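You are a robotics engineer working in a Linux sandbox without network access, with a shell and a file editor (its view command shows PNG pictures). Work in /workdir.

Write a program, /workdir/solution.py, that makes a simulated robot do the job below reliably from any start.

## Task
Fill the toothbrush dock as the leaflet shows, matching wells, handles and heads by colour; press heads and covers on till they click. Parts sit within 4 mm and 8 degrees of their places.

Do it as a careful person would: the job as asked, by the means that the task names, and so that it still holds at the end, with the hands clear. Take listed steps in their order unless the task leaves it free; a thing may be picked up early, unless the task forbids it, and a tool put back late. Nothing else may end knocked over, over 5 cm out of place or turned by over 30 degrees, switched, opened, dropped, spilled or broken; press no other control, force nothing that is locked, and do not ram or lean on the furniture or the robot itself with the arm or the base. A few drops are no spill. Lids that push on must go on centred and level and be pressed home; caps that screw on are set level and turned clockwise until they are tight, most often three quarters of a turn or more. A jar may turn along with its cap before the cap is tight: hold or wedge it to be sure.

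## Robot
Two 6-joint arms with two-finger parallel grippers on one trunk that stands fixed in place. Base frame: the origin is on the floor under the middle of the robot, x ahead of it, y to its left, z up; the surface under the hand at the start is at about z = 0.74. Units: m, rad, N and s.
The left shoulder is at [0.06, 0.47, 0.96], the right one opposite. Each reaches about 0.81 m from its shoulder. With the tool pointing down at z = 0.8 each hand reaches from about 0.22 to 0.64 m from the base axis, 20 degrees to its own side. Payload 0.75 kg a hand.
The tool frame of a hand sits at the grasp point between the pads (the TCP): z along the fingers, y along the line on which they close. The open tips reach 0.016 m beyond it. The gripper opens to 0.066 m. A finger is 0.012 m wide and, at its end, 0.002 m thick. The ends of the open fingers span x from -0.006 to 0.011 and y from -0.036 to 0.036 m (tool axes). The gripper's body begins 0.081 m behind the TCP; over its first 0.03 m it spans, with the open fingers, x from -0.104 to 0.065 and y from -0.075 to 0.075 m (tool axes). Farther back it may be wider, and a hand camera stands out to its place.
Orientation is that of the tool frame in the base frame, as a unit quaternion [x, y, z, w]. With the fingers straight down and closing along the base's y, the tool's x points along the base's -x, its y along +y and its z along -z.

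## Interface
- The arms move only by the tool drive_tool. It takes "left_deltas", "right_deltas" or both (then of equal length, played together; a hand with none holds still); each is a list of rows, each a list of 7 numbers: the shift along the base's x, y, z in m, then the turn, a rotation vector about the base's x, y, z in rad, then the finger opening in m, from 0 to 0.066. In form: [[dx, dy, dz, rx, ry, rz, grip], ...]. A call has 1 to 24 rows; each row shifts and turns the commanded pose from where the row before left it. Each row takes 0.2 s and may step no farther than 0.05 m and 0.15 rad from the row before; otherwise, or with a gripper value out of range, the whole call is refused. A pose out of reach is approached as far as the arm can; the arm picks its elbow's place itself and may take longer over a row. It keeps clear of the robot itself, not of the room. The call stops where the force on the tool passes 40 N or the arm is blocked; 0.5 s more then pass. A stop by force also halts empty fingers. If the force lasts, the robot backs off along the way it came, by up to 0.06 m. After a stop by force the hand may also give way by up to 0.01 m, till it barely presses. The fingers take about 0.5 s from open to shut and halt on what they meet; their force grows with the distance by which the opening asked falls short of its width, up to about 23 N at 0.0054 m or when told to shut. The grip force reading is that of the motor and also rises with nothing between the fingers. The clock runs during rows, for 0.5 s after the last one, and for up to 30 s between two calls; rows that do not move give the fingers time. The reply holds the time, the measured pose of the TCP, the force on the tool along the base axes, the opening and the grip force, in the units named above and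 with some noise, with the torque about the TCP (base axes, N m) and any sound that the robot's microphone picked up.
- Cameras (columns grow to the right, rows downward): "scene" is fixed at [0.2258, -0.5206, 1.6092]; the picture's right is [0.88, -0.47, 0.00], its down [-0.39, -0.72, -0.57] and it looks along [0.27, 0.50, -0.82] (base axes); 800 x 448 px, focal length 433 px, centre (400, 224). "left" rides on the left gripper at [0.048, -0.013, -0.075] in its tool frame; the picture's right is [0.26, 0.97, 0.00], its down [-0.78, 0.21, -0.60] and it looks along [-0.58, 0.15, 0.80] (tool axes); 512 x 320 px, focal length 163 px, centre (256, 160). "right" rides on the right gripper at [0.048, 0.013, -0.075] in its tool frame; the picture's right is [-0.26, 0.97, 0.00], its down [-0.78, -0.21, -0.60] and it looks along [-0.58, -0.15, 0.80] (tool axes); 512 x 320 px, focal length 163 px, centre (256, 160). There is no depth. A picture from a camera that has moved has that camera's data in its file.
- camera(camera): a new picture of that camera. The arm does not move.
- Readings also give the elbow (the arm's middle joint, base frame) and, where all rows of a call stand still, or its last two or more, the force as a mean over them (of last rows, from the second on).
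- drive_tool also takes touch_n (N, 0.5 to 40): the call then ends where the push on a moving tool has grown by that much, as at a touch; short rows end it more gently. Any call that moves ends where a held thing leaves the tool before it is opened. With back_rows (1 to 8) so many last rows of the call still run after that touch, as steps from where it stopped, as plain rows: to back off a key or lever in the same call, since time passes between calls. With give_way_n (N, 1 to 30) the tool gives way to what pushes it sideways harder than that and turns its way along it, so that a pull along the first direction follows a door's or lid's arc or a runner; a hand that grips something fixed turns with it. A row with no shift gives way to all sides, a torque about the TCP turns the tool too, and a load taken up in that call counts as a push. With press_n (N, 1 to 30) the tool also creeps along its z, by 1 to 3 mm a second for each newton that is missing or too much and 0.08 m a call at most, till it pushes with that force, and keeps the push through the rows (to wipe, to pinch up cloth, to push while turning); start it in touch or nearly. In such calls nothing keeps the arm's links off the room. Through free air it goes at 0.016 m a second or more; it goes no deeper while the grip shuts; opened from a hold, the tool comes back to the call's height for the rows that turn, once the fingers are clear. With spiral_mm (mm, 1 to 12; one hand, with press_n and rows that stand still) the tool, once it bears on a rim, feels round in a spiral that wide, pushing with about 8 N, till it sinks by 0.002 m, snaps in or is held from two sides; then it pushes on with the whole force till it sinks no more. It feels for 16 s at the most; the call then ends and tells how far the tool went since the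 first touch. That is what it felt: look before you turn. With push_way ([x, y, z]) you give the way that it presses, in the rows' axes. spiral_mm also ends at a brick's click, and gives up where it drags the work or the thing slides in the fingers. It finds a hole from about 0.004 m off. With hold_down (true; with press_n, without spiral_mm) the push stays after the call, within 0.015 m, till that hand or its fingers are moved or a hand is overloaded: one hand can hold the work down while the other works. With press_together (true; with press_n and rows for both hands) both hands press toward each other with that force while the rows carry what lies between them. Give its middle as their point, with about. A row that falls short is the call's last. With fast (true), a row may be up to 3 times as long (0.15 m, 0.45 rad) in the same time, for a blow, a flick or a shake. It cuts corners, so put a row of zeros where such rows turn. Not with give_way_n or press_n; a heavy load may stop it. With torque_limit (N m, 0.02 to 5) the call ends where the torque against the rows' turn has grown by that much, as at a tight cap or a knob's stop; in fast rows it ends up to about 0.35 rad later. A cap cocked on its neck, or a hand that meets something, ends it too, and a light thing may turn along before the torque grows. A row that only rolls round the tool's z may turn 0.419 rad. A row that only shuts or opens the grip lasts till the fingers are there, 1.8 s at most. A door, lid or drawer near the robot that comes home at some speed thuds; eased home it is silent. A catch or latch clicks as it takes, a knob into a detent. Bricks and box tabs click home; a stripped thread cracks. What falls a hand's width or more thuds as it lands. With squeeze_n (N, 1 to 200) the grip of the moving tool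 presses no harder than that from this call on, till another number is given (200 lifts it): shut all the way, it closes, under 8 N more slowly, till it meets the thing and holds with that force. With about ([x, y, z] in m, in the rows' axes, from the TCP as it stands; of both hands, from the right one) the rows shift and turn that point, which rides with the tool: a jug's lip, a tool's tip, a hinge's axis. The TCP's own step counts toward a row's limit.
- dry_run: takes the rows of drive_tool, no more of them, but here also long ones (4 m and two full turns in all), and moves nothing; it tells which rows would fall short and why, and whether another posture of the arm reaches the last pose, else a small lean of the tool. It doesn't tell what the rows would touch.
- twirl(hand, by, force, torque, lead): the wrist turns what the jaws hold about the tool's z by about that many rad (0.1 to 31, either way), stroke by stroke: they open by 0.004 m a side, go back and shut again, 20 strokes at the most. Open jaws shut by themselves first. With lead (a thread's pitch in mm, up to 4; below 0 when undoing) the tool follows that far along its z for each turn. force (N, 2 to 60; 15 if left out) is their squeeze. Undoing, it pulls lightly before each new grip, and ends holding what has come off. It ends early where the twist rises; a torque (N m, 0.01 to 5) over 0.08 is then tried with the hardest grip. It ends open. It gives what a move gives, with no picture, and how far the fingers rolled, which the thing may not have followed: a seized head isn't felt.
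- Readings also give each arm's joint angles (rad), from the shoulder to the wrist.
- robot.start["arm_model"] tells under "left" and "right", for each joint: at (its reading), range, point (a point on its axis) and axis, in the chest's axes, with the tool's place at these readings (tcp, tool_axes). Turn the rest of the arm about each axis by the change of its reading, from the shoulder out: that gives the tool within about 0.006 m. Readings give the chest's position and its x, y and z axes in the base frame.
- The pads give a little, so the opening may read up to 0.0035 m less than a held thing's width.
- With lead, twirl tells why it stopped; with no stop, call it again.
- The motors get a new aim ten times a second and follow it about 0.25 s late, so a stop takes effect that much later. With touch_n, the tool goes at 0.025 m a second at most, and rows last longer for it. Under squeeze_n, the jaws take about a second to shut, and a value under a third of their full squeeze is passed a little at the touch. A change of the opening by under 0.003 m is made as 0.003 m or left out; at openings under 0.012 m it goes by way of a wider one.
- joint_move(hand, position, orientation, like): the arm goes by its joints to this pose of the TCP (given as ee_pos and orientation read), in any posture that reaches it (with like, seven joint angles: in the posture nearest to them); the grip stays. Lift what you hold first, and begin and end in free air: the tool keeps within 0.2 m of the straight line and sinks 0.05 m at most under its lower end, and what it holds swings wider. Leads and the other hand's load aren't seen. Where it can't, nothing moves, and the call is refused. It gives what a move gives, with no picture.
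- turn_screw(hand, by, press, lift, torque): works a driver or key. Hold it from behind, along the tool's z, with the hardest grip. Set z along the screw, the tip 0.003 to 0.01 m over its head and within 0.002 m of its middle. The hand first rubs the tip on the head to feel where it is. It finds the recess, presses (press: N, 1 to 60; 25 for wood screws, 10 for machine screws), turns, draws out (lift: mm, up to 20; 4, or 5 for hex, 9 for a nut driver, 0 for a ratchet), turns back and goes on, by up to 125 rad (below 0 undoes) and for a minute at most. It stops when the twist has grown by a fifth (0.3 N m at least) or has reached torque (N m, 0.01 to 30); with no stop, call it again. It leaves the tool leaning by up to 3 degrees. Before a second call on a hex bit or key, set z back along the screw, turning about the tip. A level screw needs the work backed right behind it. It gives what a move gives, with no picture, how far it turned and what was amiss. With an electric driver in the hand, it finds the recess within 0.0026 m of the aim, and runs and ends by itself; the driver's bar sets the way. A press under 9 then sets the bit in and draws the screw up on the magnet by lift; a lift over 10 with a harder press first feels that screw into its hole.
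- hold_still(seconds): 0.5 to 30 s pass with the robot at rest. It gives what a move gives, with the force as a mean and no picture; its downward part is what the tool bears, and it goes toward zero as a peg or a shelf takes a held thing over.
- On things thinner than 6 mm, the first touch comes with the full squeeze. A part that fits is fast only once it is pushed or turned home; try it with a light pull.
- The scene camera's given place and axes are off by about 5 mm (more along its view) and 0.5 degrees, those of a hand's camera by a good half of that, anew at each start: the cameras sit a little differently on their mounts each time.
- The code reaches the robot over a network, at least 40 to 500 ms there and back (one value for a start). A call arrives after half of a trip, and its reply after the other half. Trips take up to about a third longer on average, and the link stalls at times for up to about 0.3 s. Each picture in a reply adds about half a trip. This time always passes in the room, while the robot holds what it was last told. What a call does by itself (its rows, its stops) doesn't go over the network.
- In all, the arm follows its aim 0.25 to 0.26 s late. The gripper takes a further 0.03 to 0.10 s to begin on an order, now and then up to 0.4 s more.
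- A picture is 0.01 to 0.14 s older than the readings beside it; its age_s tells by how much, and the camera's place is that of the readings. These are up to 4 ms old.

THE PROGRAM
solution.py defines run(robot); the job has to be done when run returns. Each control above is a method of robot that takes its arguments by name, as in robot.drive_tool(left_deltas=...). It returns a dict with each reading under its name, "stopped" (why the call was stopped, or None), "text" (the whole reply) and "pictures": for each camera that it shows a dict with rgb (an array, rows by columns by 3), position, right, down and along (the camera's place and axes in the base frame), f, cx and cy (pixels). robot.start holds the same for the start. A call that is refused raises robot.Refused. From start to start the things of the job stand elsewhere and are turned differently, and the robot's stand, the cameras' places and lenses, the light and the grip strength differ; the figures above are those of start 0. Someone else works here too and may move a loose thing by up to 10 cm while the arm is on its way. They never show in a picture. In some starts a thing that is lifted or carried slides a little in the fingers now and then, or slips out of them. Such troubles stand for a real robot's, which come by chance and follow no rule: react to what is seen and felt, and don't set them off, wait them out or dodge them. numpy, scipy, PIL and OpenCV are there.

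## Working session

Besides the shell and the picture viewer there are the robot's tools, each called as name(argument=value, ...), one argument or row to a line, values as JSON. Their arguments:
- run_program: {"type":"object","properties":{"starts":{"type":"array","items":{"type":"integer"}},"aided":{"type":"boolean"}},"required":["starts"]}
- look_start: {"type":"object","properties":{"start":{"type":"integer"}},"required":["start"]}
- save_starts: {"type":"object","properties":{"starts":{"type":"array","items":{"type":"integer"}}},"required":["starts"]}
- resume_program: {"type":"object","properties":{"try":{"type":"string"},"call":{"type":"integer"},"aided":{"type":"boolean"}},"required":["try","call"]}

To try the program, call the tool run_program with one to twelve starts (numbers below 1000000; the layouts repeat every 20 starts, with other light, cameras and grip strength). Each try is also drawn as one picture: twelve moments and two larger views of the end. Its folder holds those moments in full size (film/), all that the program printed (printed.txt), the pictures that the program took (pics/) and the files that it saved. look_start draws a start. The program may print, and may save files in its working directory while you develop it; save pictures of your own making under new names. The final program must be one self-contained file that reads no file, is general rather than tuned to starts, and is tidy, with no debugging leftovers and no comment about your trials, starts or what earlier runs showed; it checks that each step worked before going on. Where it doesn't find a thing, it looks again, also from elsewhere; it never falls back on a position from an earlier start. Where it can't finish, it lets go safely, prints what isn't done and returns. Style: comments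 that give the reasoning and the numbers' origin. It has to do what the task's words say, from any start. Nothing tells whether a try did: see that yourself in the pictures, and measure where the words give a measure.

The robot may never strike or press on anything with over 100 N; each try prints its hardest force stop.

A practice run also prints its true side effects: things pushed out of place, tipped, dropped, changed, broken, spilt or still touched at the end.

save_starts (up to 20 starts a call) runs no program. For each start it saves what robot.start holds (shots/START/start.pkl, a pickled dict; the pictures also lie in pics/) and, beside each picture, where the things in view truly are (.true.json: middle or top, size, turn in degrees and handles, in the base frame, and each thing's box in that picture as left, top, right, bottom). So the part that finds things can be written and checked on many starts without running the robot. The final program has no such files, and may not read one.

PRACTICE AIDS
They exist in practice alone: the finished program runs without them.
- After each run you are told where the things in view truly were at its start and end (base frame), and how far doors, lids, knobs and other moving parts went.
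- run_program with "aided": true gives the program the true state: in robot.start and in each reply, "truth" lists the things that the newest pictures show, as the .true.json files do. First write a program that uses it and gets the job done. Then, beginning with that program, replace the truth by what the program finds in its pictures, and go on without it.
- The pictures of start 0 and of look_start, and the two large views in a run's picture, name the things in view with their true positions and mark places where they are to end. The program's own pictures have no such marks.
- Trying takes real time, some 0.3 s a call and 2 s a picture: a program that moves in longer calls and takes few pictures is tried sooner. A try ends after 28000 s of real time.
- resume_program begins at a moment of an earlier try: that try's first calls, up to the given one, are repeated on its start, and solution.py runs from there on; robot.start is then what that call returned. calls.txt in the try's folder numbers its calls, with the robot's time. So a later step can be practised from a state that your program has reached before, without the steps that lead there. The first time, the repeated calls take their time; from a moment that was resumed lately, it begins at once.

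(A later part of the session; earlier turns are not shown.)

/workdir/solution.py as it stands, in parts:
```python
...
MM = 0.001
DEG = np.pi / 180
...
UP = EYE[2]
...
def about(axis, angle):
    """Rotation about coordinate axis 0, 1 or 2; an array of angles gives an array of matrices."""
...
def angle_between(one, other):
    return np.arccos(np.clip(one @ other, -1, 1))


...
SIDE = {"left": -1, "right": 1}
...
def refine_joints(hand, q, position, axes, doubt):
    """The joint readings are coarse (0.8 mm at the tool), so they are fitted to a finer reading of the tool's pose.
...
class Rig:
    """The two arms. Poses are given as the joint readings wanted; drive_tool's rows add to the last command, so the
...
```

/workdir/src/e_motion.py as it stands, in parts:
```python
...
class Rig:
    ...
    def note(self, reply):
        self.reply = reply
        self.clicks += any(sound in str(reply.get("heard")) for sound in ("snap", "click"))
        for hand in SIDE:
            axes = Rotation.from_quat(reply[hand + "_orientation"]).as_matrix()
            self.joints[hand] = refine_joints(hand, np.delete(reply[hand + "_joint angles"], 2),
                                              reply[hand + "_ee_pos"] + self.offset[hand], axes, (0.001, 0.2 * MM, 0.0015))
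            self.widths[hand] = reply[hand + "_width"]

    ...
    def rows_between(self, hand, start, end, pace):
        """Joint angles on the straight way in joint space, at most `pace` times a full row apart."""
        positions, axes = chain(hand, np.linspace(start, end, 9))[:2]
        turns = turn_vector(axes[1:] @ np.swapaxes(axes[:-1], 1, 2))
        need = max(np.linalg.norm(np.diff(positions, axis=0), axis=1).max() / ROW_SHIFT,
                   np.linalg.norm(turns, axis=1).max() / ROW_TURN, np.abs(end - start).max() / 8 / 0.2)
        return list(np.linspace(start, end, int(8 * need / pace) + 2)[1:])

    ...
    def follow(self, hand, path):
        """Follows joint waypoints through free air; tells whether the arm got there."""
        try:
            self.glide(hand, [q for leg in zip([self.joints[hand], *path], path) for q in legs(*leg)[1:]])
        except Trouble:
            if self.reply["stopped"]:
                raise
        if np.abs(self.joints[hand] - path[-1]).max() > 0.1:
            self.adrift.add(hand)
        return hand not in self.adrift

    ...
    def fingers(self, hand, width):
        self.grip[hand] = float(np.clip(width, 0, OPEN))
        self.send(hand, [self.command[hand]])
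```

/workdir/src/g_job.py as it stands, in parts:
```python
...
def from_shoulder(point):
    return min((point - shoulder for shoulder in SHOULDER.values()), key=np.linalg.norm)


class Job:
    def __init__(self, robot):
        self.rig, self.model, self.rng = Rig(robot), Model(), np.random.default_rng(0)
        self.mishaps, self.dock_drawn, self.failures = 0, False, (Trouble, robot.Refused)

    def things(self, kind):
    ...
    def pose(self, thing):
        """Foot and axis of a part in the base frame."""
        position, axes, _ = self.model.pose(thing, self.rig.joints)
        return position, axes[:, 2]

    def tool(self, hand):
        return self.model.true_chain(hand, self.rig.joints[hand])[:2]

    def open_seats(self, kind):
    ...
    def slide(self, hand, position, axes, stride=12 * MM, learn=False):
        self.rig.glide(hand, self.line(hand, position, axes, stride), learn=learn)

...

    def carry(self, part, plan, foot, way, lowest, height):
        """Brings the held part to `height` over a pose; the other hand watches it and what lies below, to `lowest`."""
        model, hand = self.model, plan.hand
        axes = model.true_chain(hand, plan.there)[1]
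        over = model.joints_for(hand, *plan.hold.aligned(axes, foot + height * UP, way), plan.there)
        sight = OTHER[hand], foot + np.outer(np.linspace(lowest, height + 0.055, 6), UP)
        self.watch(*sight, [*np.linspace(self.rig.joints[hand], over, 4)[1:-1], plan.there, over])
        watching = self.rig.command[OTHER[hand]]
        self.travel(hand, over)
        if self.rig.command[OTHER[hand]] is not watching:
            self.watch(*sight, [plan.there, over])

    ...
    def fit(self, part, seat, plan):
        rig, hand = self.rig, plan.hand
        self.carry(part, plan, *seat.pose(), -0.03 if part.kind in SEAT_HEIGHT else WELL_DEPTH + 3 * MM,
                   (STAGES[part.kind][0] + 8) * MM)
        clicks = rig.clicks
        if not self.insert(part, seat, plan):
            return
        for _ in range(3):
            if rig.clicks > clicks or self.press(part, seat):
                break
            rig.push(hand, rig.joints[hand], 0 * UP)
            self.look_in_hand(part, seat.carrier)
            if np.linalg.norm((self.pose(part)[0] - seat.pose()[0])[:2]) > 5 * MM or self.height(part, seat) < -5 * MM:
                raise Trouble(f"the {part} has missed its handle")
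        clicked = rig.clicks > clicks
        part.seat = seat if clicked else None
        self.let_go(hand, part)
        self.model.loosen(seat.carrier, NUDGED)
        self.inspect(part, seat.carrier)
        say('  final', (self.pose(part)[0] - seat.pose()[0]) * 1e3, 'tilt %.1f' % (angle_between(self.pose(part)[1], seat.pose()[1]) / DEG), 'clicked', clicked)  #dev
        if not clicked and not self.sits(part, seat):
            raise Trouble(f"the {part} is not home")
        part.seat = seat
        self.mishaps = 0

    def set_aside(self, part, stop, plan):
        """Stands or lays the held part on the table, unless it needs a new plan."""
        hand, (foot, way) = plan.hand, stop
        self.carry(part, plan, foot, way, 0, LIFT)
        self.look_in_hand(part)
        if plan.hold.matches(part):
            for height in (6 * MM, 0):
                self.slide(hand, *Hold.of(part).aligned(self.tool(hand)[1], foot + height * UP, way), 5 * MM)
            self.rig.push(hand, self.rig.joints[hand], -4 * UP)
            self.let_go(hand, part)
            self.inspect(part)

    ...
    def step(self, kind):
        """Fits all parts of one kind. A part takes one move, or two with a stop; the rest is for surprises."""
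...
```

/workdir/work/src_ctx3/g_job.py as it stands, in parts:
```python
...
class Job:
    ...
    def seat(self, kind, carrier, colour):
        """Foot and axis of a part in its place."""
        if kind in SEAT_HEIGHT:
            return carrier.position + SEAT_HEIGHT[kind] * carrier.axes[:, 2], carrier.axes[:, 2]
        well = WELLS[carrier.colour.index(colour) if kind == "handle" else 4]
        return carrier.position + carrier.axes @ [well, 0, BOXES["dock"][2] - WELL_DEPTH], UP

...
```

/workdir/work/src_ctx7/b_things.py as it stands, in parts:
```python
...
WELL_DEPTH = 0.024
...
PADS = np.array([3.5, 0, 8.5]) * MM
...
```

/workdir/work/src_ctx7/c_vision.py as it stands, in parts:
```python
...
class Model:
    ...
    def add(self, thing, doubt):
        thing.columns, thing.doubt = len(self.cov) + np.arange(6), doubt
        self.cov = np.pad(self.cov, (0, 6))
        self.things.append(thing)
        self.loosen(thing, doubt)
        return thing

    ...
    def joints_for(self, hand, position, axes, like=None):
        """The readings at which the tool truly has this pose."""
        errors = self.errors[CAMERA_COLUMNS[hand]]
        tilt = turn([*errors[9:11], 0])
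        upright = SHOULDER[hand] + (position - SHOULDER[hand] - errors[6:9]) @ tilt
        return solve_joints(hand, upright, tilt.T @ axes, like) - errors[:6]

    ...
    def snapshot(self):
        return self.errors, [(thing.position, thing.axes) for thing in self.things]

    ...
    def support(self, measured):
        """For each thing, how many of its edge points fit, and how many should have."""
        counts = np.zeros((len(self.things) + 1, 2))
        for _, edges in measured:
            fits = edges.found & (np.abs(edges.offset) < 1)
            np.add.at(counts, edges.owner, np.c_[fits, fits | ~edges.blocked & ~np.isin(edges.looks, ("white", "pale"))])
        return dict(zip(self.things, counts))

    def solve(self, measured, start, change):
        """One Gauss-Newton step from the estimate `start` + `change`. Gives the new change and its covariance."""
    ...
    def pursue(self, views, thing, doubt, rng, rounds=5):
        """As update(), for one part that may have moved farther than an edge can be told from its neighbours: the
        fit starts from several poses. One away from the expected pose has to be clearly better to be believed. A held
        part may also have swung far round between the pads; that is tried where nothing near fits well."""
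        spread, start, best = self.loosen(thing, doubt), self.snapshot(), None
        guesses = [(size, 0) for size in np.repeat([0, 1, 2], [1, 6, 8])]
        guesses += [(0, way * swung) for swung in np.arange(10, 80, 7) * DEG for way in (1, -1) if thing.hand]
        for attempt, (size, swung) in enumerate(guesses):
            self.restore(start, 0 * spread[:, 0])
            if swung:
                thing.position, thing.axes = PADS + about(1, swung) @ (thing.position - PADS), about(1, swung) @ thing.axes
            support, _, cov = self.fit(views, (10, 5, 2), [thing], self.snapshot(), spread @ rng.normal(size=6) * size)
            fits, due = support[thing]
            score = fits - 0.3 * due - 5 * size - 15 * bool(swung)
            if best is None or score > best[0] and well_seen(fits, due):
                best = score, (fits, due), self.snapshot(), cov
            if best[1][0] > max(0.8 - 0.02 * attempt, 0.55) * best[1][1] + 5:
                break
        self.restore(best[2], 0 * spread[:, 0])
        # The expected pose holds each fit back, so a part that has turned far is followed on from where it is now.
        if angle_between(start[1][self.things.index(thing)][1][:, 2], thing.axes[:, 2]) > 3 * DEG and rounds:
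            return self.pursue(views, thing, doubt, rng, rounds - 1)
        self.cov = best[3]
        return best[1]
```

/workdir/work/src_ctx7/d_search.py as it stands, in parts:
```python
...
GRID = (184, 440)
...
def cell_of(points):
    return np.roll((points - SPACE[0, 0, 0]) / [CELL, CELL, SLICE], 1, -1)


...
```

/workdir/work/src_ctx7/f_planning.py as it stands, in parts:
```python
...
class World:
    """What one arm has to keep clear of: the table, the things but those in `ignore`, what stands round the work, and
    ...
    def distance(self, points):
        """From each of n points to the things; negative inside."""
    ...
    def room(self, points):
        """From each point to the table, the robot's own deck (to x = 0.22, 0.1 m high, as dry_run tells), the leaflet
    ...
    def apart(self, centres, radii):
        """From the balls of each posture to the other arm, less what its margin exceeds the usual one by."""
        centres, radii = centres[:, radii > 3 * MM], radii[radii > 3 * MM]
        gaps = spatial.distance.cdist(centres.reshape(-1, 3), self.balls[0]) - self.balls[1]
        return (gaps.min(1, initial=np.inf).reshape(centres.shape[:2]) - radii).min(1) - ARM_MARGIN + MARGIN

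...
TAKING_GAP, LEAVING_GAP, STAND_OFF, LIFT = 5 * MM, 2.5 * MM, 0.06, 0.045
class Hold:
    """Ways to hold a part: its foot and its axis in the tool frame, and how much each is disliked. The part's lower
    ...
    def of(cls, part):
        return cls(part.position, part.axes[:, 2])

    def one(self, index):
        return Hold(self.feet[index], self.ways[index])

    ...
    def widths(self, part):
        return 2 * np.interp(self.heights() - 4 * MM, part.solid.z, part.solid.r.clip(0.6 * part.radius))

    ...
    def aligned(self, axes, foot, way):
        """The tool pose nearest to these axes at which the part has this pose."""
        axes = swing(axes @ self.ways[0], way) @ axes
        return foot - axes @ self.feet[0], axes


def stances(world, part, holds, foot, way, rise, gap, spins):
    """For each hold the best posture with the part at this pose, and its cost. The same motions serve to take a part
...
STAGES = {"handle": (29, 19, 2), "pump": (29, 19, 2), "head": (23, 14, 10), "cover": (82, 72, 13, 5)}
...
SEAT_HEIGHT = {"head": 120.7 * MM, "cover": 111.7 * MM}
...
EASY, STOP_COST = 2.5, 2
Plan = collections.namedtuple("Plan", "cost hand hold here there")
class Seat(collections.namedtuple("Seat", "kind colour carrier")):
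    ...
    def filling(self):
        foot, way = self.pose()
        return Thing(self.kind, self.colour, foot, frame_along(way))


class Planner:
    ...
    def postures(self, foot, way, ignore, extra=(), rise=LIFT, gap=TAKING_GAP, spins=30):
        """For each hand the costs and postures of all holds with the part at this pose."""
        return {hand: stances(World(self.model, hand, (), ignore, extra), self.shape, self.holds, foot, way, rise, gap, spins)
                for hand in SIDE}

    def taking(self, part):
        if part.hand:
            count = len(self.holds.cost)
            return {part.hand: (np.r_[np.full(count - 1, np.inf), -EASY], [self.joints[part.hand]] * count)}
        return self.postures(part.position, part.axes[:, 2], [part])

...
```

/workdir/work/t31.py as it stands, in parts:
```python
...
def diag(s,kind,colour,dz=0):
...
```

run_program(
  starts=[46,14],
  aided=true,
)

```text
start 46: the program ran to its end; ended at 685 s after 368 calls; force stops 0; side effects: none; picture: runs/025_start46/film.png
truly, at the start (base frame, m): toothbrush dock middle [0.547, 0.049, 0.758], turned -141.0 degrees; blue toothbrush handle middle [0.542, 0.356, 0.817], turned -90.0 degrees; pink toothbrush handle middle [0.542, 0.428, 0.817], turned -90.0 degrees; green toothbrush handle middle [0.542, 0.284, 0.817], turned -90.0 degrees; yellow toothbrush handle middle [0.476, 0.32, 0.817], turned -90.0 degrees; toothpaste pump middle [0.455, 0.536, 0.757], turned -179.0 degrees; blue brush head middle [0.488, -0.19, 0.782], turned -90.0 degrees; brush cover middle [0.467, -0.33, 0.758], turned -141.0 degrees; pink brush head middle [0.488, -0.29, 0.782], turned -90.0 degrees; brush cover middle [0.528, -0.221, 0.76], turned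 8.0 degrees; green brush head middle [0.488, -0.14, 0.782], turned -90.0 degrees; brush cover middle [0.425, -0.334, 0.753], turned 105.0 degrees; yellow brush head middle [0.488, -0.24, 0.782], turned -90.0 degrees; brush cover middle [0.527, -0.332, 0.759], turned -87.0 degrees; brush head board middle [0.52, -0.215, 0.749], turned -90.0 degrees; handle board middle [0.509, 0.356, 0.744], turned -90.0 degrees
truly, at the end (base frame, m): toothbrush dock middle [0.547, 0.049, 0.758], turned -141.0 degrees; blue toothbrush handle middle [0.635, 0.121, 0.821], turned -44.0 degrees; pink toothbrush handle middle [0.594, 0.088, 0.821], turned -22.0 degrees; green toothbrush handle middle [0.55, 0.052, 0.821], turned -173.0 degrees; yellow toothbrush handle middle [0.508, 0.017, 0.821], turned -71.0 degrees; toothpaste pump middle [0.455, 0.536, 0.757], turned -179.0 degrees; blue brush head middle [0.488, -0.19, 0.782], turned -90.0 degrees; brush cover middle [0.356, -0.118, 0.782], turned -91.0 degrees; pink brush head middle [0.488, -0.29, 0.782], turned -90.0 degrees; brush cover middle [0.528, -0.221, 0.761], turned 9.0 degrees; green brush head middle [0.488, -0.14, 0.782], turned -90.0 degrees; brush cover middle [0.425, -0.334, 0.753], turned 105.0 degrees; yellow brush head middle [0.508, 0.017, 0.907], turned -126.0 degrees; brush cover middle [0.324, 0.069, 0.753], turned 90.0 degrees; handle board middle [0.509, 0.356, 0.744], turned -90.0 degrees

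start 14: the program ran to its end; ended at 562 s after 308 calls; force stops 0; side effects: none; picture: runs/025_start14/film.png
truly, at the start (base frame, m): toothbrush dock middle [0.494, 0.015, 0.758], turned -35.0 degrees; blue toothbrush handle middle [0.565, 0.321, 0.817], turned -94.0 degrees; pink toothbrush handle middle [0.571, 0.392, 0.817], turned -94.0 degrees; green toothbrush handle middle [0.56, 0.249, 0.817], turned -94.0 degrees; yellow toothbrush handle middle [0.497, 0.29, 0.817], turned -94.0 degrees; toothpaste pump middle [0.51, 0.413, 0.811], turned 113.0 degrees; blue brush head middle [0.491, -0.219, 0.782], turned -99.0 degrees; brush cover middle [0.562, -0.18, 0.79], turned -99.0 degrees; pink brush head middle [0.475, -0.318, 0.782], turned -99.0 degrees; brush cover middle [0.554, -0.23, 0.79], turned -99.0 degrees; green brush head middle [0.499, -0.17, 0.782], turned -99.0 degrees; brush cover middle [0.346, -0.164, 0.753], turned 153.0 degrees; yellow brush head middle [0.483, -0.269, 0.782], turned -99.0 degrees; brush cover middle [0.393, -0.08, 0.753], turned 124.0 degrees; brush head board middle [0.519, -0.249, 0.749], turned -99.0 degrees
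truly, at the end (base frame, m): toothbrush dock middle [0.494, 0.015, 0.758], turned -35.0 degrees; blue toothbrush handle middle [0.398, 0.081, 0.821], turned -121.0 degrees; pink toothbrush handle middle [0.445, 0.049, 0.821], turned -140.0 degrees; green toothbrush handle middle [0.49, 0.018, 0.821], turned -133.0 degrees; yellow toothbrush handle middle [0.534, -0.013, 0.821], turned 158.0 degrees; toothpaste pump middle [0.51, 0.413, 0.811], turned 113.0 degrees; blue brush head middle [0.491, -0.219, 0.782], turned -99.0 degrees; brush cover middle [0.562, -0.18, 0.79], turned -99.0 degrees; pink brush head middle [0.445, 0.049, 0.907], turned -85.0 degrees; brush cover middle [0.554, -0.229, 0.79], turned -99.0 degrees; green brush head middle [0.499, -0.17, 0.782], turned -99.0 degrees; brush cover middle [0.346, -0.164, 0.753], turned 153.0 degrees; yellow brush head middle [0.483, -0.268, 0.782], turned -99.0 degrees; brush cover middle [0.393, -0.08, 0.753], turned 124.0 degrees; handle board middle [0.532, 0.323, 0.744], turned -94.0 degrees
```

```bash
cd /workdir; for r in 46 14; do grep "offset" runs/025_start$r/debug.txt | awk 'NR<=17 && NR%3==0 || NR%40==0' | cut -c1-100; grep -v "settle\|keys\|revise\|offset\|event" runs/025_start$r/debug.txt | sed -n '/^fit .* head/,$p' | cut -c1-170; done
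```

```text
    offset left [-0.1 -0.4 -0.2 -0. ] [ 0.2 -0.2 -0. ]
    offset left [-0.1 -0.5 -0.3 -0.2] [ 0.1 -0.2 -0.1]
    offset right [0.2 0.4 0.2 7.4] [0.  0.1 0. ]
    offset right [ 0.5  0.6 -0.   7.3] [-0.   0.1  0.1]
    offset right [ 0.5  0.7 -0.1  7.3] [-0.3  0.1 -0.2]
    offset left [-0.2 -0.3 -0.2  0.1] [-0.3  0.3 -0.1]
    offset right [ 0.5  0.7 -0.3  7. ] [ 0.2  0.3 -0.1]
fit yellow head right t 410 cost 0.43 slant 30 [13.  0. 25.] q [0.8 0.8 0.9 0.  0.9 0.1]
  look yellow head [30 34] | low: dock [31 90]
   vs truth yellow head [ 5.3 -2.3 -0.3] tilt 0.5/0 [0.748, 0.816] hold 
  width 14.0
  look yellow head [46 50] yellow handle [124 153] | low:
   vs truth yellow head [ 6.3 -0.9 -0.5] tilt 3.1/1 [0.904, 0.972] hold [12.6  0.1 24.8]
   vs truth yellow handle [ 5.3 -1.6  0.4] tilt 0.0/0 [0.752, 0.891] hold 
  look yellow head [50 51] yellow handle [115 152] | low:
   vs truth yellow head [ 6.4 -0.8  0.2] tilt 0.3/3 [0.894, 0.963] hold [12.7  0.2 24.8]
   vs truth yellow handle [ 5.2 -1.5  0.4] tilt 0.1/0 [0.752, 0.891] hold 
  stage 14 [-0.6 -0.8 14.8] [-3.7 -5.3 -1.3]
  stage 10 [-0.8 -0.5 12.6] [-5.1 -5.3 -1.6]
  push 5 [-1.  -0.8 12. ] [ 0.1 -0.4  2.4]
  push 10 [-2.2 -2.1  6.4] [0.7 0.8 5.4]
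  push 15 [-1.6 -1.1  3.9] [ 1.   1.3 11.9]
  !! 250 heard: snap
  push 20 [-1.3 -1.5 -0.3] [ 4.   4.6 18.6]
  look yellow head [72 76] yellow handle [111 145] | low:
   vs truth yellow head [ 5.2 -1.7  0. ] tilt 0.5/0 [0.873, 0.941] hold 
   vs truth yellow handle [ 4.9 -1.5  0.4] tilt 0.1/0 [0.752, 0.891] hold 
  final [-0.  -0.3  0.4] tilt 0.4 clicked True
KNOCK yellow handle 0.13400672139000186
  look yellow handle [102 161] | low:
   vs truth yellow handle [ 5.  -1.2  0.6] tilt 0.2/0 [0.752, 0.891] hold 
  width 24.7
  worst fit 0.58 afresh False
survey t 578 16 things; missing []
SITS blue handle True 0.20541703712843584
SITS pink handle True 0.26929930914040595
SITS green handle True 0.1878595701647226
SITS yellow handle False 6.7072706043882055
straighten yellow handle cost 0.22
  look yellow handle [ 95 137] | low:
   vs truth yellow handle [ 5.1 -1.5 -0.9] tilt 7.0/8 [0.751, 0.894] hold 
  width 24.7
  look yellow handle [ 89 118] | low:
   vs truth yellow handle [ 5.  -1.1  1.1] tilt 0.4/0 [0.752, 0.891] hold 
  worst fit 0.59 afresh False
survey t 685 16 things; missing []
SITS blue handle True 0.2205120716302704
SITS pink handle True 0.25070818122839844
SITS green handle True 0.19812399936640912
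SITS yellow handle True 0.5446682446241814
    offset left [-0.1 -0.4 -0.2 -0. ] [ 0.2 -0.  -0.1]
    offset left [-0.3 -0.2  0.1  0.3] [ 0.2 -0.   0.1]
    offset right [0.5 0.3 0.3 1. ] [0.1 0.1 0.1]
    offset right [0.7 0.4 0.1 0.9] [-0.1  0.2  0.2]
    offset right [ 0.7  0.8 -0.3  0.4] [-0.7  0.2 -0.2]
    offset left [-0.2 -0.2  0.   0.2] [ 0.1 -0.2  0.1]
    offset left [-0.3 -0.2  0.1  0.3] [-0.2 -0.   0.1]
fit pink head right t 299 cost 0.40 slant 50 [18.1  0.  20.7] q [ 1.1  0.7  1.3 -0.9  0.5  1.2]
  look pink head [52 52] | low:
   vs truth pink head [-1.1  0.5 -0.4] tilt 0.3/0 [0.748, 0.816] hold 
  width 13.7
  look pink head [56 63] pink handle [153 201] | low:
   vs truth pink head [-2.7  1.1 -0.4] tilt 1.2/2 [0.903, 0.971] hold [18.7  0.2 20.6]
   vs truth pink handle [-2.2  0.7  0.7] tilt 0.3/0 [0.752, 0.891] hold 
  look pink head [46 64] pink handle [156 208] | low:
   vs truth pink head [-1.8  0.7 -0.6] tilt 0.5/1 [0.896, 0.964] hold [18.8  0.3 20.6]
   vs truth pink handle [-2.2  0.6  0.7] tilt 0.2/0 [0.752, 0.891] hold 
  stage 14 [ 1.1  0.3 14.8] [-0.3  0.8 -0.3]
  stage 10 [ 0.3  0.4 10.9] [-0.2 -0.4 -0.4]
  push 5 [-0.4 -0.   9.8] [-0.4  0.1  3.2]
  push 10 [-0.8 -1.   5.9] [0.3 0.1 5.9]
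  push 15 [-0.3 -0.8  3.6] [ 1.5  1.1 12.4]
  !! 192 heard: snap
  push 20 [-1.  -1.5 -0.7] [ 0.2  3.  16.3]
  look pink head [104 111] pink handle [172 229] | low:
   vs truth pink head [-1.6  1.7 -0. ] tilt 1.6/1 [0.873, 0.941] hold 
   vs truth pink handle [-2.1  1.2  0.7] tilt 0.2/0 [0.752, 0.891] hold 
  final [-0.4 -0.3  0.1] tilt 1.4 clicked True
KNOCK pink handle 0.17701045489150752
  look pink handle [111 152] | low:
   vs truth pink handle [-2.3  1.8  0.8] tilt 0.1/0 [0.752, 0.891] hold 
  width 25.0
  worst fit 0.64 afresh False
survey t 459 16 things; missing []
SITS blue handle True 0.6055304233879372
SITS pink handle True 0.2790973407767422
straighten pink handle cost 0.19
  look pink handle [114 156] | low:
   vs truth pink handle [-2.9  1.   0.6] tilt 0.2/0 [0.752, 0.891] hold 
  width 25.0
  look pink handle [112 155] | low:
   vs truth pink handle [-2.8  1.3  0.7] tilt 1.0/0 [0.752, 0.891] hold 
SITS green handle True 0.17703798336360638
SITS yellow handle True 0.4789622698931804
  worst fit 0.65 afresh False
survey t 562 16 things; missing []
SITS blue handle True 0.6107127818354422
SITS pink handle True 0.1467275312810104
SITS green handle True 0.1495717899828889
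SITS yellow handle True 0.48162148926344817
```

```bash
cd /workdir
python3 build.py final; wc solution.py; grep -n "dbg\|say(\|#dev\|truth" solution.py; awk 'length>120{n++} length>125{print FILENAME":"NR": "length} END{print n" lines >120"}' solution.py; python3 -m pyflakes solution.py 2>&1 | head; python3 - <<'E'
import ast,re,collections
s=open('/workdir/solution.py').read(); t=ast.parse(s)
names=collections.Counter(re.findall(r'[A-Za-z_][A-Za-z_0-9]*',s))
defs=[n.name for n in ast.walk(t) if isinstance(n,(ast.FunctionDef,ast.ClassDef))]+[x.id for n in ast.walk(t) if isinstance(n,ast.Name) and isinstance(n.ctx,ast.Store) for x in [n]]+[n.attr for n in ast.walk(t) if isinstance(n,ast.Attribute) and isinstance(n.ctx,ast.Store)]
print(sorted({d for d in defs if names[d]<2}))
for f in ast.walk(t):
    if isinstance(f,ast.FunctionDef):
        st={n.id for n in ast.walk(f) if isinstance(n,ast.Name) and isinstance(n.ctx,ast.Store)}|{a.arg for a in f.args.args}
        ld={n.id for n in ast.walk(f) if isinstance(n,ast.Name) and isinstance(n.ctx,ast.Load)}
        if st-ld-{'_','self'}: print(f.name,st-ld-{'_','self'})
E
sed -n 120,295p src/d_search.py
```

```text
  2194  15588 121864 solution.py
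solution.py:1137: 127
solution.py:1199: 127
solution.py:1387: 127
solution.py:1512: 126
solution.py:1528: 126
solution.py:1812: 127
solution.py:2088: 126
29 lines >120
python3.13: No module named pyflakes
['__str__', 'run']
votes {'layer'}
confirm {'errors'}
find_part {'grid'}
carry {'part'}

def ground(model, point):
    """The height of what a part stands on at this place."""
    for thing in model.things:
        if thing.kind in BOXES and (np.abs((point - thing.position) @ thing.axes)[:2] < thing.solid.half[:2]).all():
            return TABLE + BOXES[thing.kind][2] - WELL_DEPTH * (thing.kind == "dock")
    return TABLE


def free_depths(model):
    """How far ahead the table is free in its middle and at its sides. The leaflet and other things stand behind the
    work, and no nearer than 0.67 and 0.61 m."""
    x, y, _ = np.concatenate([[[0.67, 0, 0], [0.61, 1, 0]]] + [thing.position + thing.solid.corners @ thing.axes.T
                                                               for thing in model.things if not thing.hand]).T
    return x[np.abs(y) < 0.27].max(), x[np.abs(y) > 0.27].max()


def cell_of(points):
    return np.roll((points - SPACE[0, 0, 0]) / [CELL, CELL, SLICE], 1, -1)


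def silhouettes(model, view, things):
    mask = np.zeros(view.rgb.shape[:2], np.uint8)
    for thing in things:
        position, axes, _ = model.pose(thing, view.joints)
        pixels, seen = view.project(position + thing.solid.corners @ axes.T, border=-2000)
        if seen.any():
            cv2.fillConvexPoly(mask, cv2.convexHull(pixels[seen].round().astype(np.int32)), 1)
    return mask


class Search:
    """Finds things in a set of views. A point in space belongs to a thing if all the views that show it see the thing's
    look there. Pixels of the robot and of things already known have no vote; near pixels count for more."""

    def __init__(self, model, views):
        self.model, self.views, self.rng = model, views, np.random.default_rng(0)
        self.shades = [tones(view.image) for view in views]
        self.weights = []
        for view, shades in zip(views, self.shades):
            model.aim(view)
            pixels = np.moveaxis(np.indices(view.rgb.shape[:2])[::-1], 0, -1)
            rays = unit(np.dstack([(pixels - view.centre) / view.focal, np.ones(view.rgb.shape[:2])]) @ view.axes.T)
            pixel_size = (view.position[2] - TABLE) / np.maximum(-rays[..., 2], 0.2) / view.focal
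            robot = cv2.dilate(LOOKS["black"](*shades), np.ones((3, 3)))
            self.weights.append(((1 - robot) * np.minimum(2 * MM / pixel_size, 1) ** 2).astype(np.float32))

    def match(self, look, view, shades):
        match = LOOKS[look](*shades)
        if look == "clear":
            boards = silhouettes(self.model, view, [thing for thing in self.model.things if thing.kind == "board"])
            on_wood = cv2.erode(boards, np.ones((3, 3))) > 0
            match = np.where(on_wood, step(0.33 - np.abs(shades[1] - shades[0]), 0.04), match)
        return match

    def votes(self, look, levels=LEVELS):
        """The share of views that see this look, for each cell at each level."""
        total = np.zeros((len(levels), *GRID, 2), np.float32)
        for view, shades, weight in zip(self.views, self.shades, self.weights):
            self.model.aim(view)
            known = silhouettes(self.model, view, [thing for thing in self.model.things if thing.kind != "board"])
            weight = weight * (cv2.dilate(known, np.ones((3, 3))) == 0)
            both = np.dstack([weight * self.match(look, view, shades), weight]).astype(np.float32)
            for layer, height in zip(total, levels):
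                layer += rectify(view, both, height)
        return total[..., 0] / (total[..., 1] + 0.5)

    def confirm(self, options, doubt):
        """Fits each guess to the outlines, and keeps the one with most support if that is enough."""
        model, best = self.model, None
        errors, cov, before = model.errors, model.cov.copy(), model.snapshot()
        points = options[0].position + options[0].solid.corners @ options[0].axes.T
        worth = [weight[tuple(pixels[seen].astype(int).T[::-1])].sum()
                 for view, weight in zip(self.views, self.weights) for pixels, seen in [view.project(points)]]
        views = [self.views[index] for index in np.argsort(worth)[-8:]]
        for thing in options:
            model.add(thing, doubt)
            fits, due = model.update(views, (6, 3, 2), only=[thing])[thing]
            dbg('   ', thing, thing.position * 1e3, thing.axes[:, 2], fits, due)  #dev
            if fits > max(0.3 * due, 15) and (best is None or fits > best[0]):
                best = fits, thing, model.snapshot(), model.cov.copy()
            model.remove(thing)
            model.restore(before, np.zeros(len(cov)))
            model.cov = cov.copy()
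        if best:
            model.add(best[1], doubt)
            model.cov = best[3]
            model.restore(best[2], np.zeros(len(model.cov)))

    def follow_dock(self, dock, load):
        """Finds the known dock at a new place by the colours round its wells, and moves what it holds along."""
        radius = CELL * np.hypot(*(np.indices((23, 23)) - 11))
        band, beyond = (np.abs(radius - middle * MM) < 3 * MM for middle in (20, 30))
        things, self.model.things = self.model.things, []
        votes = [self.votes(colour, [TABLE + BOXES["dock"][2]])[0] for colour in dock.colour]
        self.model.things = things
        rings = [cv2.filter2D(grid, -1, band / band.sum() - beyond / beyond.sum()) for grid in votes]
        (strength, middle), axes = max(
            ((peak(sum(shifted_grid(ring, well * axes[:2, 0]) for ring, well in zip(rings, WELLS))), axes)
             for axes in about(2, np.arange(0, 360, 2) * DEG)), key=lambda guess: guess[0][0])
        dbg('dock again', strength, middle)  #dev
        if strength < 0.8:
            raise Trouble("the dock is not in sight")
        origin, turned = dock.position, axes @ dock.axes.T
        for thing in [dock, *load]:
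            thing.position, thing.axes = [*middle, TABLE] + turned @ (thing.position - origin), turned @ thing.axes
            self.model.loosen(thing, [5 * MM, 5 * MM, 0, 0, 0, 0.03])

    def find_boards(self):
        wood = self.votes("wood", [TABLE + BOXES["board"][2]])[0]
        offsets, guesses = CELL * np.moveaxis(np.indices((91, 91)) - 45, 0, -1), []
        for heading in np.arange(0, 180, 4) * DEG:
            beyond = (np.abs(offsets @ about(2, heading)[:2, :2]) - np.array(BOXES["board"][:2]) / 2).max(2)
            inside, border = beyond < 0, np.abs(beyond - 10 * MM) < 6 * MM
            guesses.append((cv2.filter2D(wood, -1, inside / inside.sum() - border / border.sum()), heading))
        for _ in range(2 - sum(thing.kind == "board" for thing in self.model.things)):
            free = np.ones(GRID)
            for thing in self.model.things:
                free *= thing.kind != "board" or np.linalg.norm(CELLS - thing.position[:2], axis=2) > 0.15
            (score, middle), heading = max(((peak(grid * free), heading) for grid, heading in guesses),
                                           key=lambda guess: guess[0][0])
            dbg('board', score)  #dev
            if score < 0.3 or not self.confirm([Thing("board", None, [*middle, TABLE], about(2, heading))],
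                                               [8 * MM, 8 * MM, 0, 0, 0, 0.06]):
                return

    def guess(self, shape, marks):
        """Lays a part's marks through the strongest votes in all directions, then improves the best ones at random.
        Gives the strength, foot and direction of the best."""
        def score(feet, ways):
            values = [ndimage.map_coordinates(grid, cell_of(feet[:, None] + heights[:, None] * ways[:, None]).T, order=1)
                      for grid, heights in marks]
            lowest = np.minimum(feet[:, 2], feet[:, 2] + shape.length * ways[:, 2])
            sunk = np.maximum(TABLE + shape.radius * np.hypot(*ways[:, :2].T) - lowest - 4 * MM, 0)
            return np.sqrt(np.concatenate(values)).mean(0) ** 2 + 0.05 * (ways[:, 2] > 0.99) - 20 * sunk

        grid, heights = marks[0]
        seeds = np.nonzero(grid == ndimage.maximum_filter(grid, (3, 5, 5)))
        seeds = SPACE[seeds][np.argsort(-grid[seeds])[:16]]
        ways = unit(np.vstack([UP, self.rng.normal(size=(400, 3)) * [1, 1, 0.4]]))
        feet = (seeds[:, None, None] - heights[:, None, None] * ways).reshape(-1, 3)
        ways = np.tile(ways, (len(seeds) * len(heights), 1))
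        for spread in np.array([4, 3, 2, 2, 1, 0]) * MM:
            best = np.argsort(-score(feet, ways))[:10].repeat(60)
            tops = feet[best] + shape.length * ways[best] + self.rng.normal(size=(600, 3)) * spread
            feet = feet[best] + self.rng.normal(size=(600, 3)) * spread
            ways = unit(tops - feet)
        return score(feet[:1], ways[:1])[0], feet[0], ways[0]

    def find_part(self, kind, colour):
        shape = Thing(kind, colour, np.zeros(3), EYE)
        blur = 0.4 * shape.radius / np.array([SLICE, CELL, CELL])
        # The leaflet's drawings, which begin 3 cm over the table, would pass for parts.
        x, y, z = np.moveaxis(SPACE, -1, 0)
        real = (x < free_depths(self.model)[0]) | (np.abs(y) > 0.33) | (z < TABLE + 0.03)
        marks = [(ndimage.gaussian_filter(real * self.votes(colour if look == "own" else look), blur, mode="constant"),
                  np.array(heights) * MM) for look, heights in MARKS[kind]]
        grid, heights = marks[0]
        for _ in range(3):
            strength, foot, way = self.guess(shape, marks)
            dbg(shape, 'strength %.2f' % strength, foot * 1e3, way)  #dev
            if strength < 0.2:
                break
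            # The votes may mistake one end for the other; the outlines decide. What is nearly upright stands.
            ends = [(foot, way), (foot + (heights[0] + heights[-1]) * way, -way)]
            if abs(way[2]) > 0.93:
                middle = foot + heights.mean() * way
                ends = [(np.r_[middle[:2], ground(self.model, middle)], UP)]
            found = self.confirm([Thing(kind, colour, foot, frame_along(way)) for foot, way in ends],
                                 LYING_DOUBT if len(ends) > 1 else STANDING_DOUBT)
            if found:
                return found
            along = np.clip((SPACE - foot) @ way, 0, shape.length)
            grid *= np.linalg.norm(SPACE - foot - along[..., None] * way, axis=3) > shape.radius
        return None
```

```bash
cd /workdir; awk 'length>120 && !/#dev$/ {print FILENAME":"FNR":"$0}' src/*.py
```

```text
src/b_things.py:180:LINK_BALLS = np.array([np.roll([1 - share, share, 0], link) for link in (0, 1) for share in (0.2, 0.4, 0.6, 0.8, 1)])[:-1]
src/c_vision.py:26:    "grey": lambda r, b, light: step(light + 1.05, 0.08) * step(-0.33 - light, 0.04) * step(0.15 - np.hypot(r, b), 0.03),
src/c_vision.py:334:            np.add.at(counts, edges.owner, np.c_[fits, fits | ~edges.blocked & ~np.isin(edges.looks, ("white", "pale"))])
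src/c_vision.py:396:                thing.position, thing.axes = PADS + about(1, swung) @ (thing.position - PADS), about(1, swung) @ thing.axes
src/d_search.py:15:    mapping = np.array([[view.focal, 0, view.centre[0]], [0, view.focal, view.centre[1]], [0, 0, 1]]) @ view.axes.T @ plane
src/d_search.py:17:    flat[np.add.outer(mapping[2, 1] * np.arange(GRID[0]), mapping[2, 0] * np.arange(GRID[1])) < 0.02 - mapping[2, 2]] = 0
src/d_search.py:251:            values = [ndimage.map_coordinates(grid, cell_of(feet[:, None] + heights[:, None] * ways[:, None]).T, order=1)
src/e_motion.py:58:                                              reply[hand + "_ee_pos"] + self.offset[hand], axes, (0.001, 0.2 * MM, 0.0015))
src/e_motion.py:68:        fitted = np.linalg.solve(self.sums[hand][:, :4] + np.diag((0.3 / np.r_[0.6, 0.6, 0.6, 5]) ** 2), self.sums[hand][:, 4])
src/e_motion.py:106:        commands = [q for leg in zip([self.command[hand], *commands], commands) for q in self.rows_between(hand, *leg, 1)]
src/e_motion.py:131:        commands += [last + share * ((commands[-1] if commands else self.command[hand]) - last) for share in (0.4, 0.12, 0, 0)]
src/f_planning.py:27:        rods += [[*(thing.position + thing.axes[:, :2] @ peg[:2]), *UP, *peg[2:]] for thing in things for peg in thing.pegs]
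src/f_planning.py:69:            gap = np.minimum(self.distance(centres.reshape(-1, 3)).reshape(centres.shape[:2]), self.room(centres)) - radii
src/f_planning.py:96:        nodes += list(start + rng.random((30, 1)) * (goal - start) + [0, -0.4, 0, 0, 0, 0] + 0.3 * rng.normal(size=(30, 6)))
src/f_planning.py:148:        return angle_between(self.ways[0], part.axes[:, 2]) < 10 * DEG and abs(Hold.of(part).heights() - self.heights()) < 0.01
src/f_planning.py:178:        there = world.model.joints_for(world.hand, positions[live] - back * STAND_OFF * axes[live, :, 2] + up * rise * UP,
src/f_planning.py:267:                self.holds = Hold(np.vstack([self.holds.feet, part.position]), np.vstack([self.holds.ways, part.axes[:, 2]]),
src/f_planning.py:273:        return {hand: stances(World(self.model, hand, (), ignore, extra), self.shape, self.holds, foot, way, rise, gap, spins)
src/f_planning.py:289:        there = [part for part in self.model.things if part.kind == seat.kind and np.linalg.norm(part.position - foot) < 0.02]
src/f_planning.py:290:        return self.postures(foot, way, there, [other.filling() for other in filled], STAGES[seat.kind][0] * MM, LEAVING_GAP,
src/f_planning.py:299:            plans.append(Plan(costs[index], hand, self.holds.one(index), taking[hand][1][index], setting[hand][1][index]))
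src/g_job.py:5:SURVEY = ((0.33, -0.39, 0.99, 80, -5), (0.36, -0.57, 0.99, 80, 15), (0.59, -0.51, 1.0, 110, 5), (0.57, -0.37, 0.99, 110, -5),
src/g_job.py:6:          (0.52, -0.26, 0.99, 80, -5), (0.44, -0.1, 0.99, 35, -5), (0.47, -0.14, 0.99, -50, -5), (0.3, -0.15, 1.0, 10, 40))
src/g_job.py:218:                gone = thing is not dock and not thing.hand and (thing.lost or support[thing][0] < 0.3 * support[thing][1] + 5)
src/g_job.py:319:        rig.fingers(hand, rig.widths[hand] + 1.5 * MM + 2 * LEAVING_GAP if part.hand else 2 * (part.radius + TAKING_GAP))
src/g_job.py:352:        self.slide(part.hand, *Hold.of(part).aligned(self.tool(part.hand)[1], foot + height * way + beside, way), 4 * MM)
src/g_job.py:494:            for part in 2 * sorted(loose, key=lambda part: -abs(np.cross(part.position - box.position, part.axes[:, 2])[2])):
src/g_job.py:505:        gaps = [world.distance(dock.position + dock.solid.corners @ dock.axes.T + length * way).min() for length in (0, pull)]
src/g_job.py:529:        wells = sorted((seat.pose()[0] + WELL_DEPTH * UP for seat in self.open_seats("handle") + self.open_seats("pump")),
```

```bash
cd /workdir; python3 - <<'E'
def rep(p,*pairs):
    p='src/'+p; s=open(p).read()
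    for a,b in pairs:
        assert s.count(a)==1,(p,a,s.count(a)); s=s.replace(a,b)
    open(p,'w').write(s)
rep('b_things.py',
 ("LINK_BALLS = np.array([np.roll([1 - share, share, 0], link) for link in (0, 1) for share in (0.2, 0.4, 0.6, 0.8, 1)])[:-1]",
  "LINK_BALLS = np.array([np.roll([1 - share, share, 0], link) for link in (0, 1) for share in np.arange(1, 6) / 5])[:-1]"))
rep('c_vision.py',
 ('''    "grey": lambda r, b, light: step(light + 1.05, 0.08) * step(-0.33 - light, 0.04) * step(0.15 - np.hypot(r, b), 0.03),''',
  '''    "grey": lambda r, b, light: (step(light + 1.05, 0.08) * step(-0.33 - light, 0.04)
                                 * step(0.15 - np.hypot(r, b), 0.03)),'''),
 ('''            np.add.at(counts, edges.owner, np.c_[fits, fits | ~edges.blocked & ~np.isin(edges.looks, ("white", "pale"))])''',
  '''            due = fits | ~edges.blocked & ~np.isin(edges.looks, ("white", "pale"))
            np.add.at(counts, edges.owner, np.c_[fits, due])'''),
 ('''                thing.position, thing.axes = PADS + about(1, swung) @ (thing.position - PADS), about(1, swung) @ thing.axes''',
  '''                thing.position = PADS + about(1, swung) @ (thing.position - PADS)
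                thing.axes = about(1, swung) @ thing.axes'''))
rep('d_search.py',
 ('''    mapping = np.array([[view.focal, 0, view.centre[0]], [0, view.focal, view.centre[1]], [0, 0, 1]]) @ view.axes.T @ plane''',
  '''    lens = np.array([[view.focal, 0, view.centre[0]], [0, view.focal, view.centre[1]], [0, 0, 1]])
    mapping = lens @ view.axes.T @ plane'''),
 ('''    flat[np.add.outer(mapping[2, 1] * np.arange(GRID[0]), mapping[2, 0] * np.arange(GRID[1])) < 0.02 - mapping[2, 2]] = 0''',
  '''    depth = np.add.outer(mapping[2, 1] * np.arange(GRID[0]), mapping[2, 0] * np.arange(GRID[1])) + mapping[2, 2]
    flat[depth < 0.02] = 0'''),
 ('''            values = [ndimage.map_coordinates(grid, cell_of(feet[:, None] + heights[:, None] * ways[:, None]).T, order=1)
                      for grid, heights in marks]''',
  '''            values = [ndimage.map_coordinates(grid, cell_of(feet[:, None] + heights[:, None] * ways[:, None]).T,
                                              order=1) for grid, heights in marks]'''),
 ("errors, cov, before = model.errors, model.cov.copy(), model.snapshot()","cov, before = model.cov.copy(), model.snapshot()"))
rep('e_motion.py',
 ('''            self.joints[hand] = refine_joints(hand, np.delete(reply[hand + "_joint angles"], 2),
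                                              reply[hand + "_ee_pos"] + self.offset[hand], axes, (0.001, 0.2 * MM, 0.0015))''',
  '''            q, position = np.delete(reply[hand + "_joint angles"], 2), reply[hand + "_ee_pos"] + self.offset[hand]
            self.joints[hand] = refine_joints(hand, q, position, axes, (0.001, 0.2 * MM, 0.0015))'''),
 ('''        fitted = np.linalg.solve(self.sums[hand][:, :4] + np.diag((0.3 / np.r_[0.6, 0.6, 0.6, 5]) ** 2), self.sums[hand][:, 4])''',
  '''        prior = np.diag((0.3 / np.array([0.6, 0.6, 0.6, 5])) ** 2)
        fitted = np.linalg.solve(self.sums[hand][:, :4] + prior, self.sums[hand][:, 4])'''),
 ('''        commands = [q for leg in zip([self.command[hand], *commands], commands) for q in self.rows_between(hand, *leg, 1)]''',
  '''        commands = [q for leg in itertools.pairwise([self.command[hand], *commands])
                    for q in self.rows_between(hand, *leg, 1)]'''),
 ('''        commands += [last + share * ((commands[-1] if commands else self.command[hand]) - last) for share in (0.4, 0.12, 0, 0)]''',
  '''        before = commands[-1] if commands else self.command[hand]
        commands += [last + share * (before - last) for share in (0.4, 0.12, 0, 0)]'''),
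 ("for leg in zip([self.joints[hand], *path], path) for q in legs","for leg in itertools.pairwise([self.joints[hand], *path]) for q in legs"))
rep('f_planning.py',
 ('''        rods += [[*(thing.position + thing.axes[:, :2] @ peg[:2]), *UP, *peg[2:]] for thing in things for peg in thing.pegs]''',
  '''        rods += [[*(thing.position + thing.axes[:, :2] @ peg[:2]), *UP, *peg[2:]]
                 for thing in things for peg in thing.pegs]'''),
 ('''            gap = np.minimum(self.distance(centres.reshape(-1, 3)).reshape(centres.shape[:2]), self.room(centres)) - radii
            gaps[batch] = np.minimum(gap.min(1), self.apart(centres, radii))''',
  '''            free = np.minimum(self.distance(centres.reshape(-1, 3)).reshape(centres.shape[:2]), self.room(centres))
            gaps[batch] = np.minimum((free - radii).min(1), self.apart(centres, radii))'''),
 ('''        nodes += list(start + rng.random((30, 1)) * (goal - start) + [0, -0.4, 0, 0, 0, 0] + 0.3 * rng.normal(size=(30, 6)))''',
  '''        nodes += list(start + rng.random((30, 1)) * (goal - start) + rng.normal([0, -0.4, 0, 0, 0, 0], 0.3, (30, 6)))'''),
 ('''        return angle_between(self.ways[0], part.axes[:, 2]) < 10 * DEG and abs(Hold.of(part).heights() - self.heights()) < 0.01''',
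  '''        slid = abs(Hold.of(part).heights() - self.heights())
        return angle_between(self.ways[0], part.axes[:, 2]) < 10 * DEG and slid < 0.01'''),
 ('''        there = world.model.joints_for(world.hand, positions[live] - back * STAND_OFF * axes[live, :, 2] + up * rise * UP,
                                       axes[live], q[live])''',
  '''        shift = up * rise * UP - back * STAND_OFF * axes[live, :, 2]
        there = world.model.joints_for(world.hand, positions[live] + shift, axes[live], q[live])'''),
 ('''                self.holds = Hold(np.vstack([self.holds.feet, part.position]), np.vstack([self.holds.ways, part.axes[:, 2]]),
                                  np.r_[self.holds.cost, EASY])''',
  '''                self.holds = Hold(np.vstack([self.holds.feet, part.position]),
                                  np.vstack([self.holds.ways, part.axes[:, 2]]), np.r_[self.holds.cost, EASY])'''),
 ('''        return {hand: stances(World(self.model, hand, (), ignore, extra), self.shape, self.holds, foot, way, rise, gap, spins)
                for hand in SIDE}''',
  '''        return {hand: stances(World(self.model, hand, (), ignore, extra), self.shape, self.holds, foot, way, rise, gap,
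                              spins) for hand in SIDE}'''),
 ('''        there = [part for part in self.model.things if part.kind == seat.kind and np.linalg.norm(part.position - foot) < 0.02]
        return self.postures(foot, way, there, [other.filling() for other in filled], STAGES[seat.kind][0] * MM, LEAVING_GAP,
                             30 if filled else 90)''',
  '''        there = [part for part in self.model.things
                 if part.kind == seat.kind and np.linalg.norm(part.position - foot) < 0.02]
        return self.postures(foot, way, there, [other.filling() for other in filled], STAGES[seat.kind][0] * MM,
                             LEAVING_GAP, 30 if filled else 90)'''),
 ('''            plans.append(Plan(costs[index], hand, self.holds.one(index), taking[hand][1][index], setting[hand][1][index]))''',
  '''            here, there = taking[hand][1][index], setting[hand][1][index]
            plans.append(Plan(costs[index], hand, self.holds.one(index), here, there))'''))
rep('g_job.py',
 ('''SURVEY = ((0.33, -0.39, 0.99, 80, -5), (0.36, -0.57, 0.99, 80, 15), (0.59, -0.51, 1.0, 110, 5), (0.57, -0.37, 0.99, 110, -5),
          (0.52, -0.26, 0.99, 80, -5), (0.44, -0.1, 0.99, 35, -5), (0.47, -0.14, 0.99, -50, -5), (0.3, -0.15, 1.0, 10, 40))''',
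  '''SURVEY = ((0.33, -0.39, 0.99, 80, -5), (0.36, -0.57, 0.99, 80, 15), (0.59, -0.51, 1.0, 110, 5),
          (0.57, -0.37, 0.99, 110, -5), (0.52, -0.26, 0.99, 80, -5), (0.44, -0.1, 0.99, 35, -5),
          (0.47, -0.14, 0.99, -50, -5), (0.3, -0.15, 1.0, 10, 40))'''),
 ('''                gone = thing is not dock and not thing.hand and (thing.lost or support[thing][0] < 0.3 * support[thing][1] + 5)''',
  '''                fits, due = support[thing]
                gone = thing is not dock and not thing.hand and (thing.lost or fits < 0.3 * due + 5)'''),
 ('''        rig.fingers(hand, rig.widths[hand] + 1.5 * MM + 2 * LEAVING_GAP if part.hand else 2 * (part.radius + TAKING_GAP))''',
  '''        free = rig.widths[hand] + 1.5 * MM + 2 * LEAVING_GAP
        rig.fingers(hand, free if part.hand else 2 * (part.radius + TAKING_GAP))'''),
 ('''        self.slide(part.hand, *Hold.of(part).aligned(self.tool(part.hand)[1], foot + height * way + beside, way), 4 * MM)''',
  '''        goal = Hold.of(part).aligned(self.tool(part.hand)[1], foot + height * way + beside, way)
        self.slide(part.hand, *goal, 4 * MM)'''),
 ('''            for part in 2 * sorted(loose, key=lambda part: -abs(np.cross(part.position - box.position, part.axes[:, 2])[2])):''',
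  '''            loose.sort(key=lambda part: -abs(np.cross(part.position - box.position, part.axes[:, 2])[2]))
            for part in 2 * loose:'''),
 ('''        gaps = [world.distance(dock.position + dock.solid.corners @ dock.axes.T + length * way).min() for length in (0, pull)]''',
  '''        corners = dock.position + dock.solid.corners @ dock.axes.T
        gaps = [world.distance(corners + length * way).min() for length in (0, pull)]'''),
 ('''        wells = sorted((seat.pose()[0] + WELL_DEPTH * UP for seat in self.open_seats("handle") + self.open_seats("pump")),
                       key=lambda well: np.linalg.norm(from_shoulder(well)))''',
  '''        wells = [seat.pose()[0] + WELL_DEPTH * UP for seat in self.open_seats("handle") + self.open_seats("pump")]
        wells.sort(key=lambda well: np.linalg.norm(from_shoulder(well)))'''),
 ('''    def carry(self, part, plan, foot, way, lowest, height):''','''    def carry(self, plan, foot, way, lowest, height):'''),
 ('''        self.carry(part, plan, *seat.pose(), -0.03 if part.kind in SEAT_HEIGHT else WELL_DEPTH + 3 * MM,
                   (STAGES[part.kind][0] + 8) * MM)''','''        self.carry(plan, *seat.pose(), -0.03 if part.kind in SEAT_HEIGHT else WELL_DEPTH + 3 * MM,
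                   (STAGES[part.kind][0] + 8) * MM)'''),
 ("self.carry(part, plan, foot, way, 0, LIFT)","self.carry(plan, foot, way, 0, LIFT)"))
E
python3 build.py final; awk 'length>120{print NR": "length}' solution.py; python3 -c "import solution"; tail -12 solution.py
```

```text
                        self.put_away(self.held(hand))
                    self.park(hand)
                    break
        undone = [f"{count} x {kind}" for kind in STEPS
                  for count in [len(STEPS[kind]) - sum(bool(part.seat) for part in self.things(kind))] if count]
        print("not done: " + ", ".join(undone) if undone else "the dock is filled")


def run(robot):
    job = Job(robot)
    job.work()
    job.finish()
```

```bash
cd /workdir; python3 - <<'E'
p='src/g_job.py'; s=open(p).read()
a='''        self.mishaps, self.dock_drawn, self.failures = 0, False, (Trouble, robot.Refused)
'''
b='''        self.mishaps, self.dock_drawn = 0, False
        # A posture out of reach is NaN, which the rotation routines answer with a ValueError.
        self.failures = Trouble, robot.Refused, ValueError
'''
assert a in s; open(p,'w').write(s.replace(a,b))
E
python3 build.py final; python3 -c "import solution"; cp solution.py work/final_v1.py
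```

```text
(no output)
```

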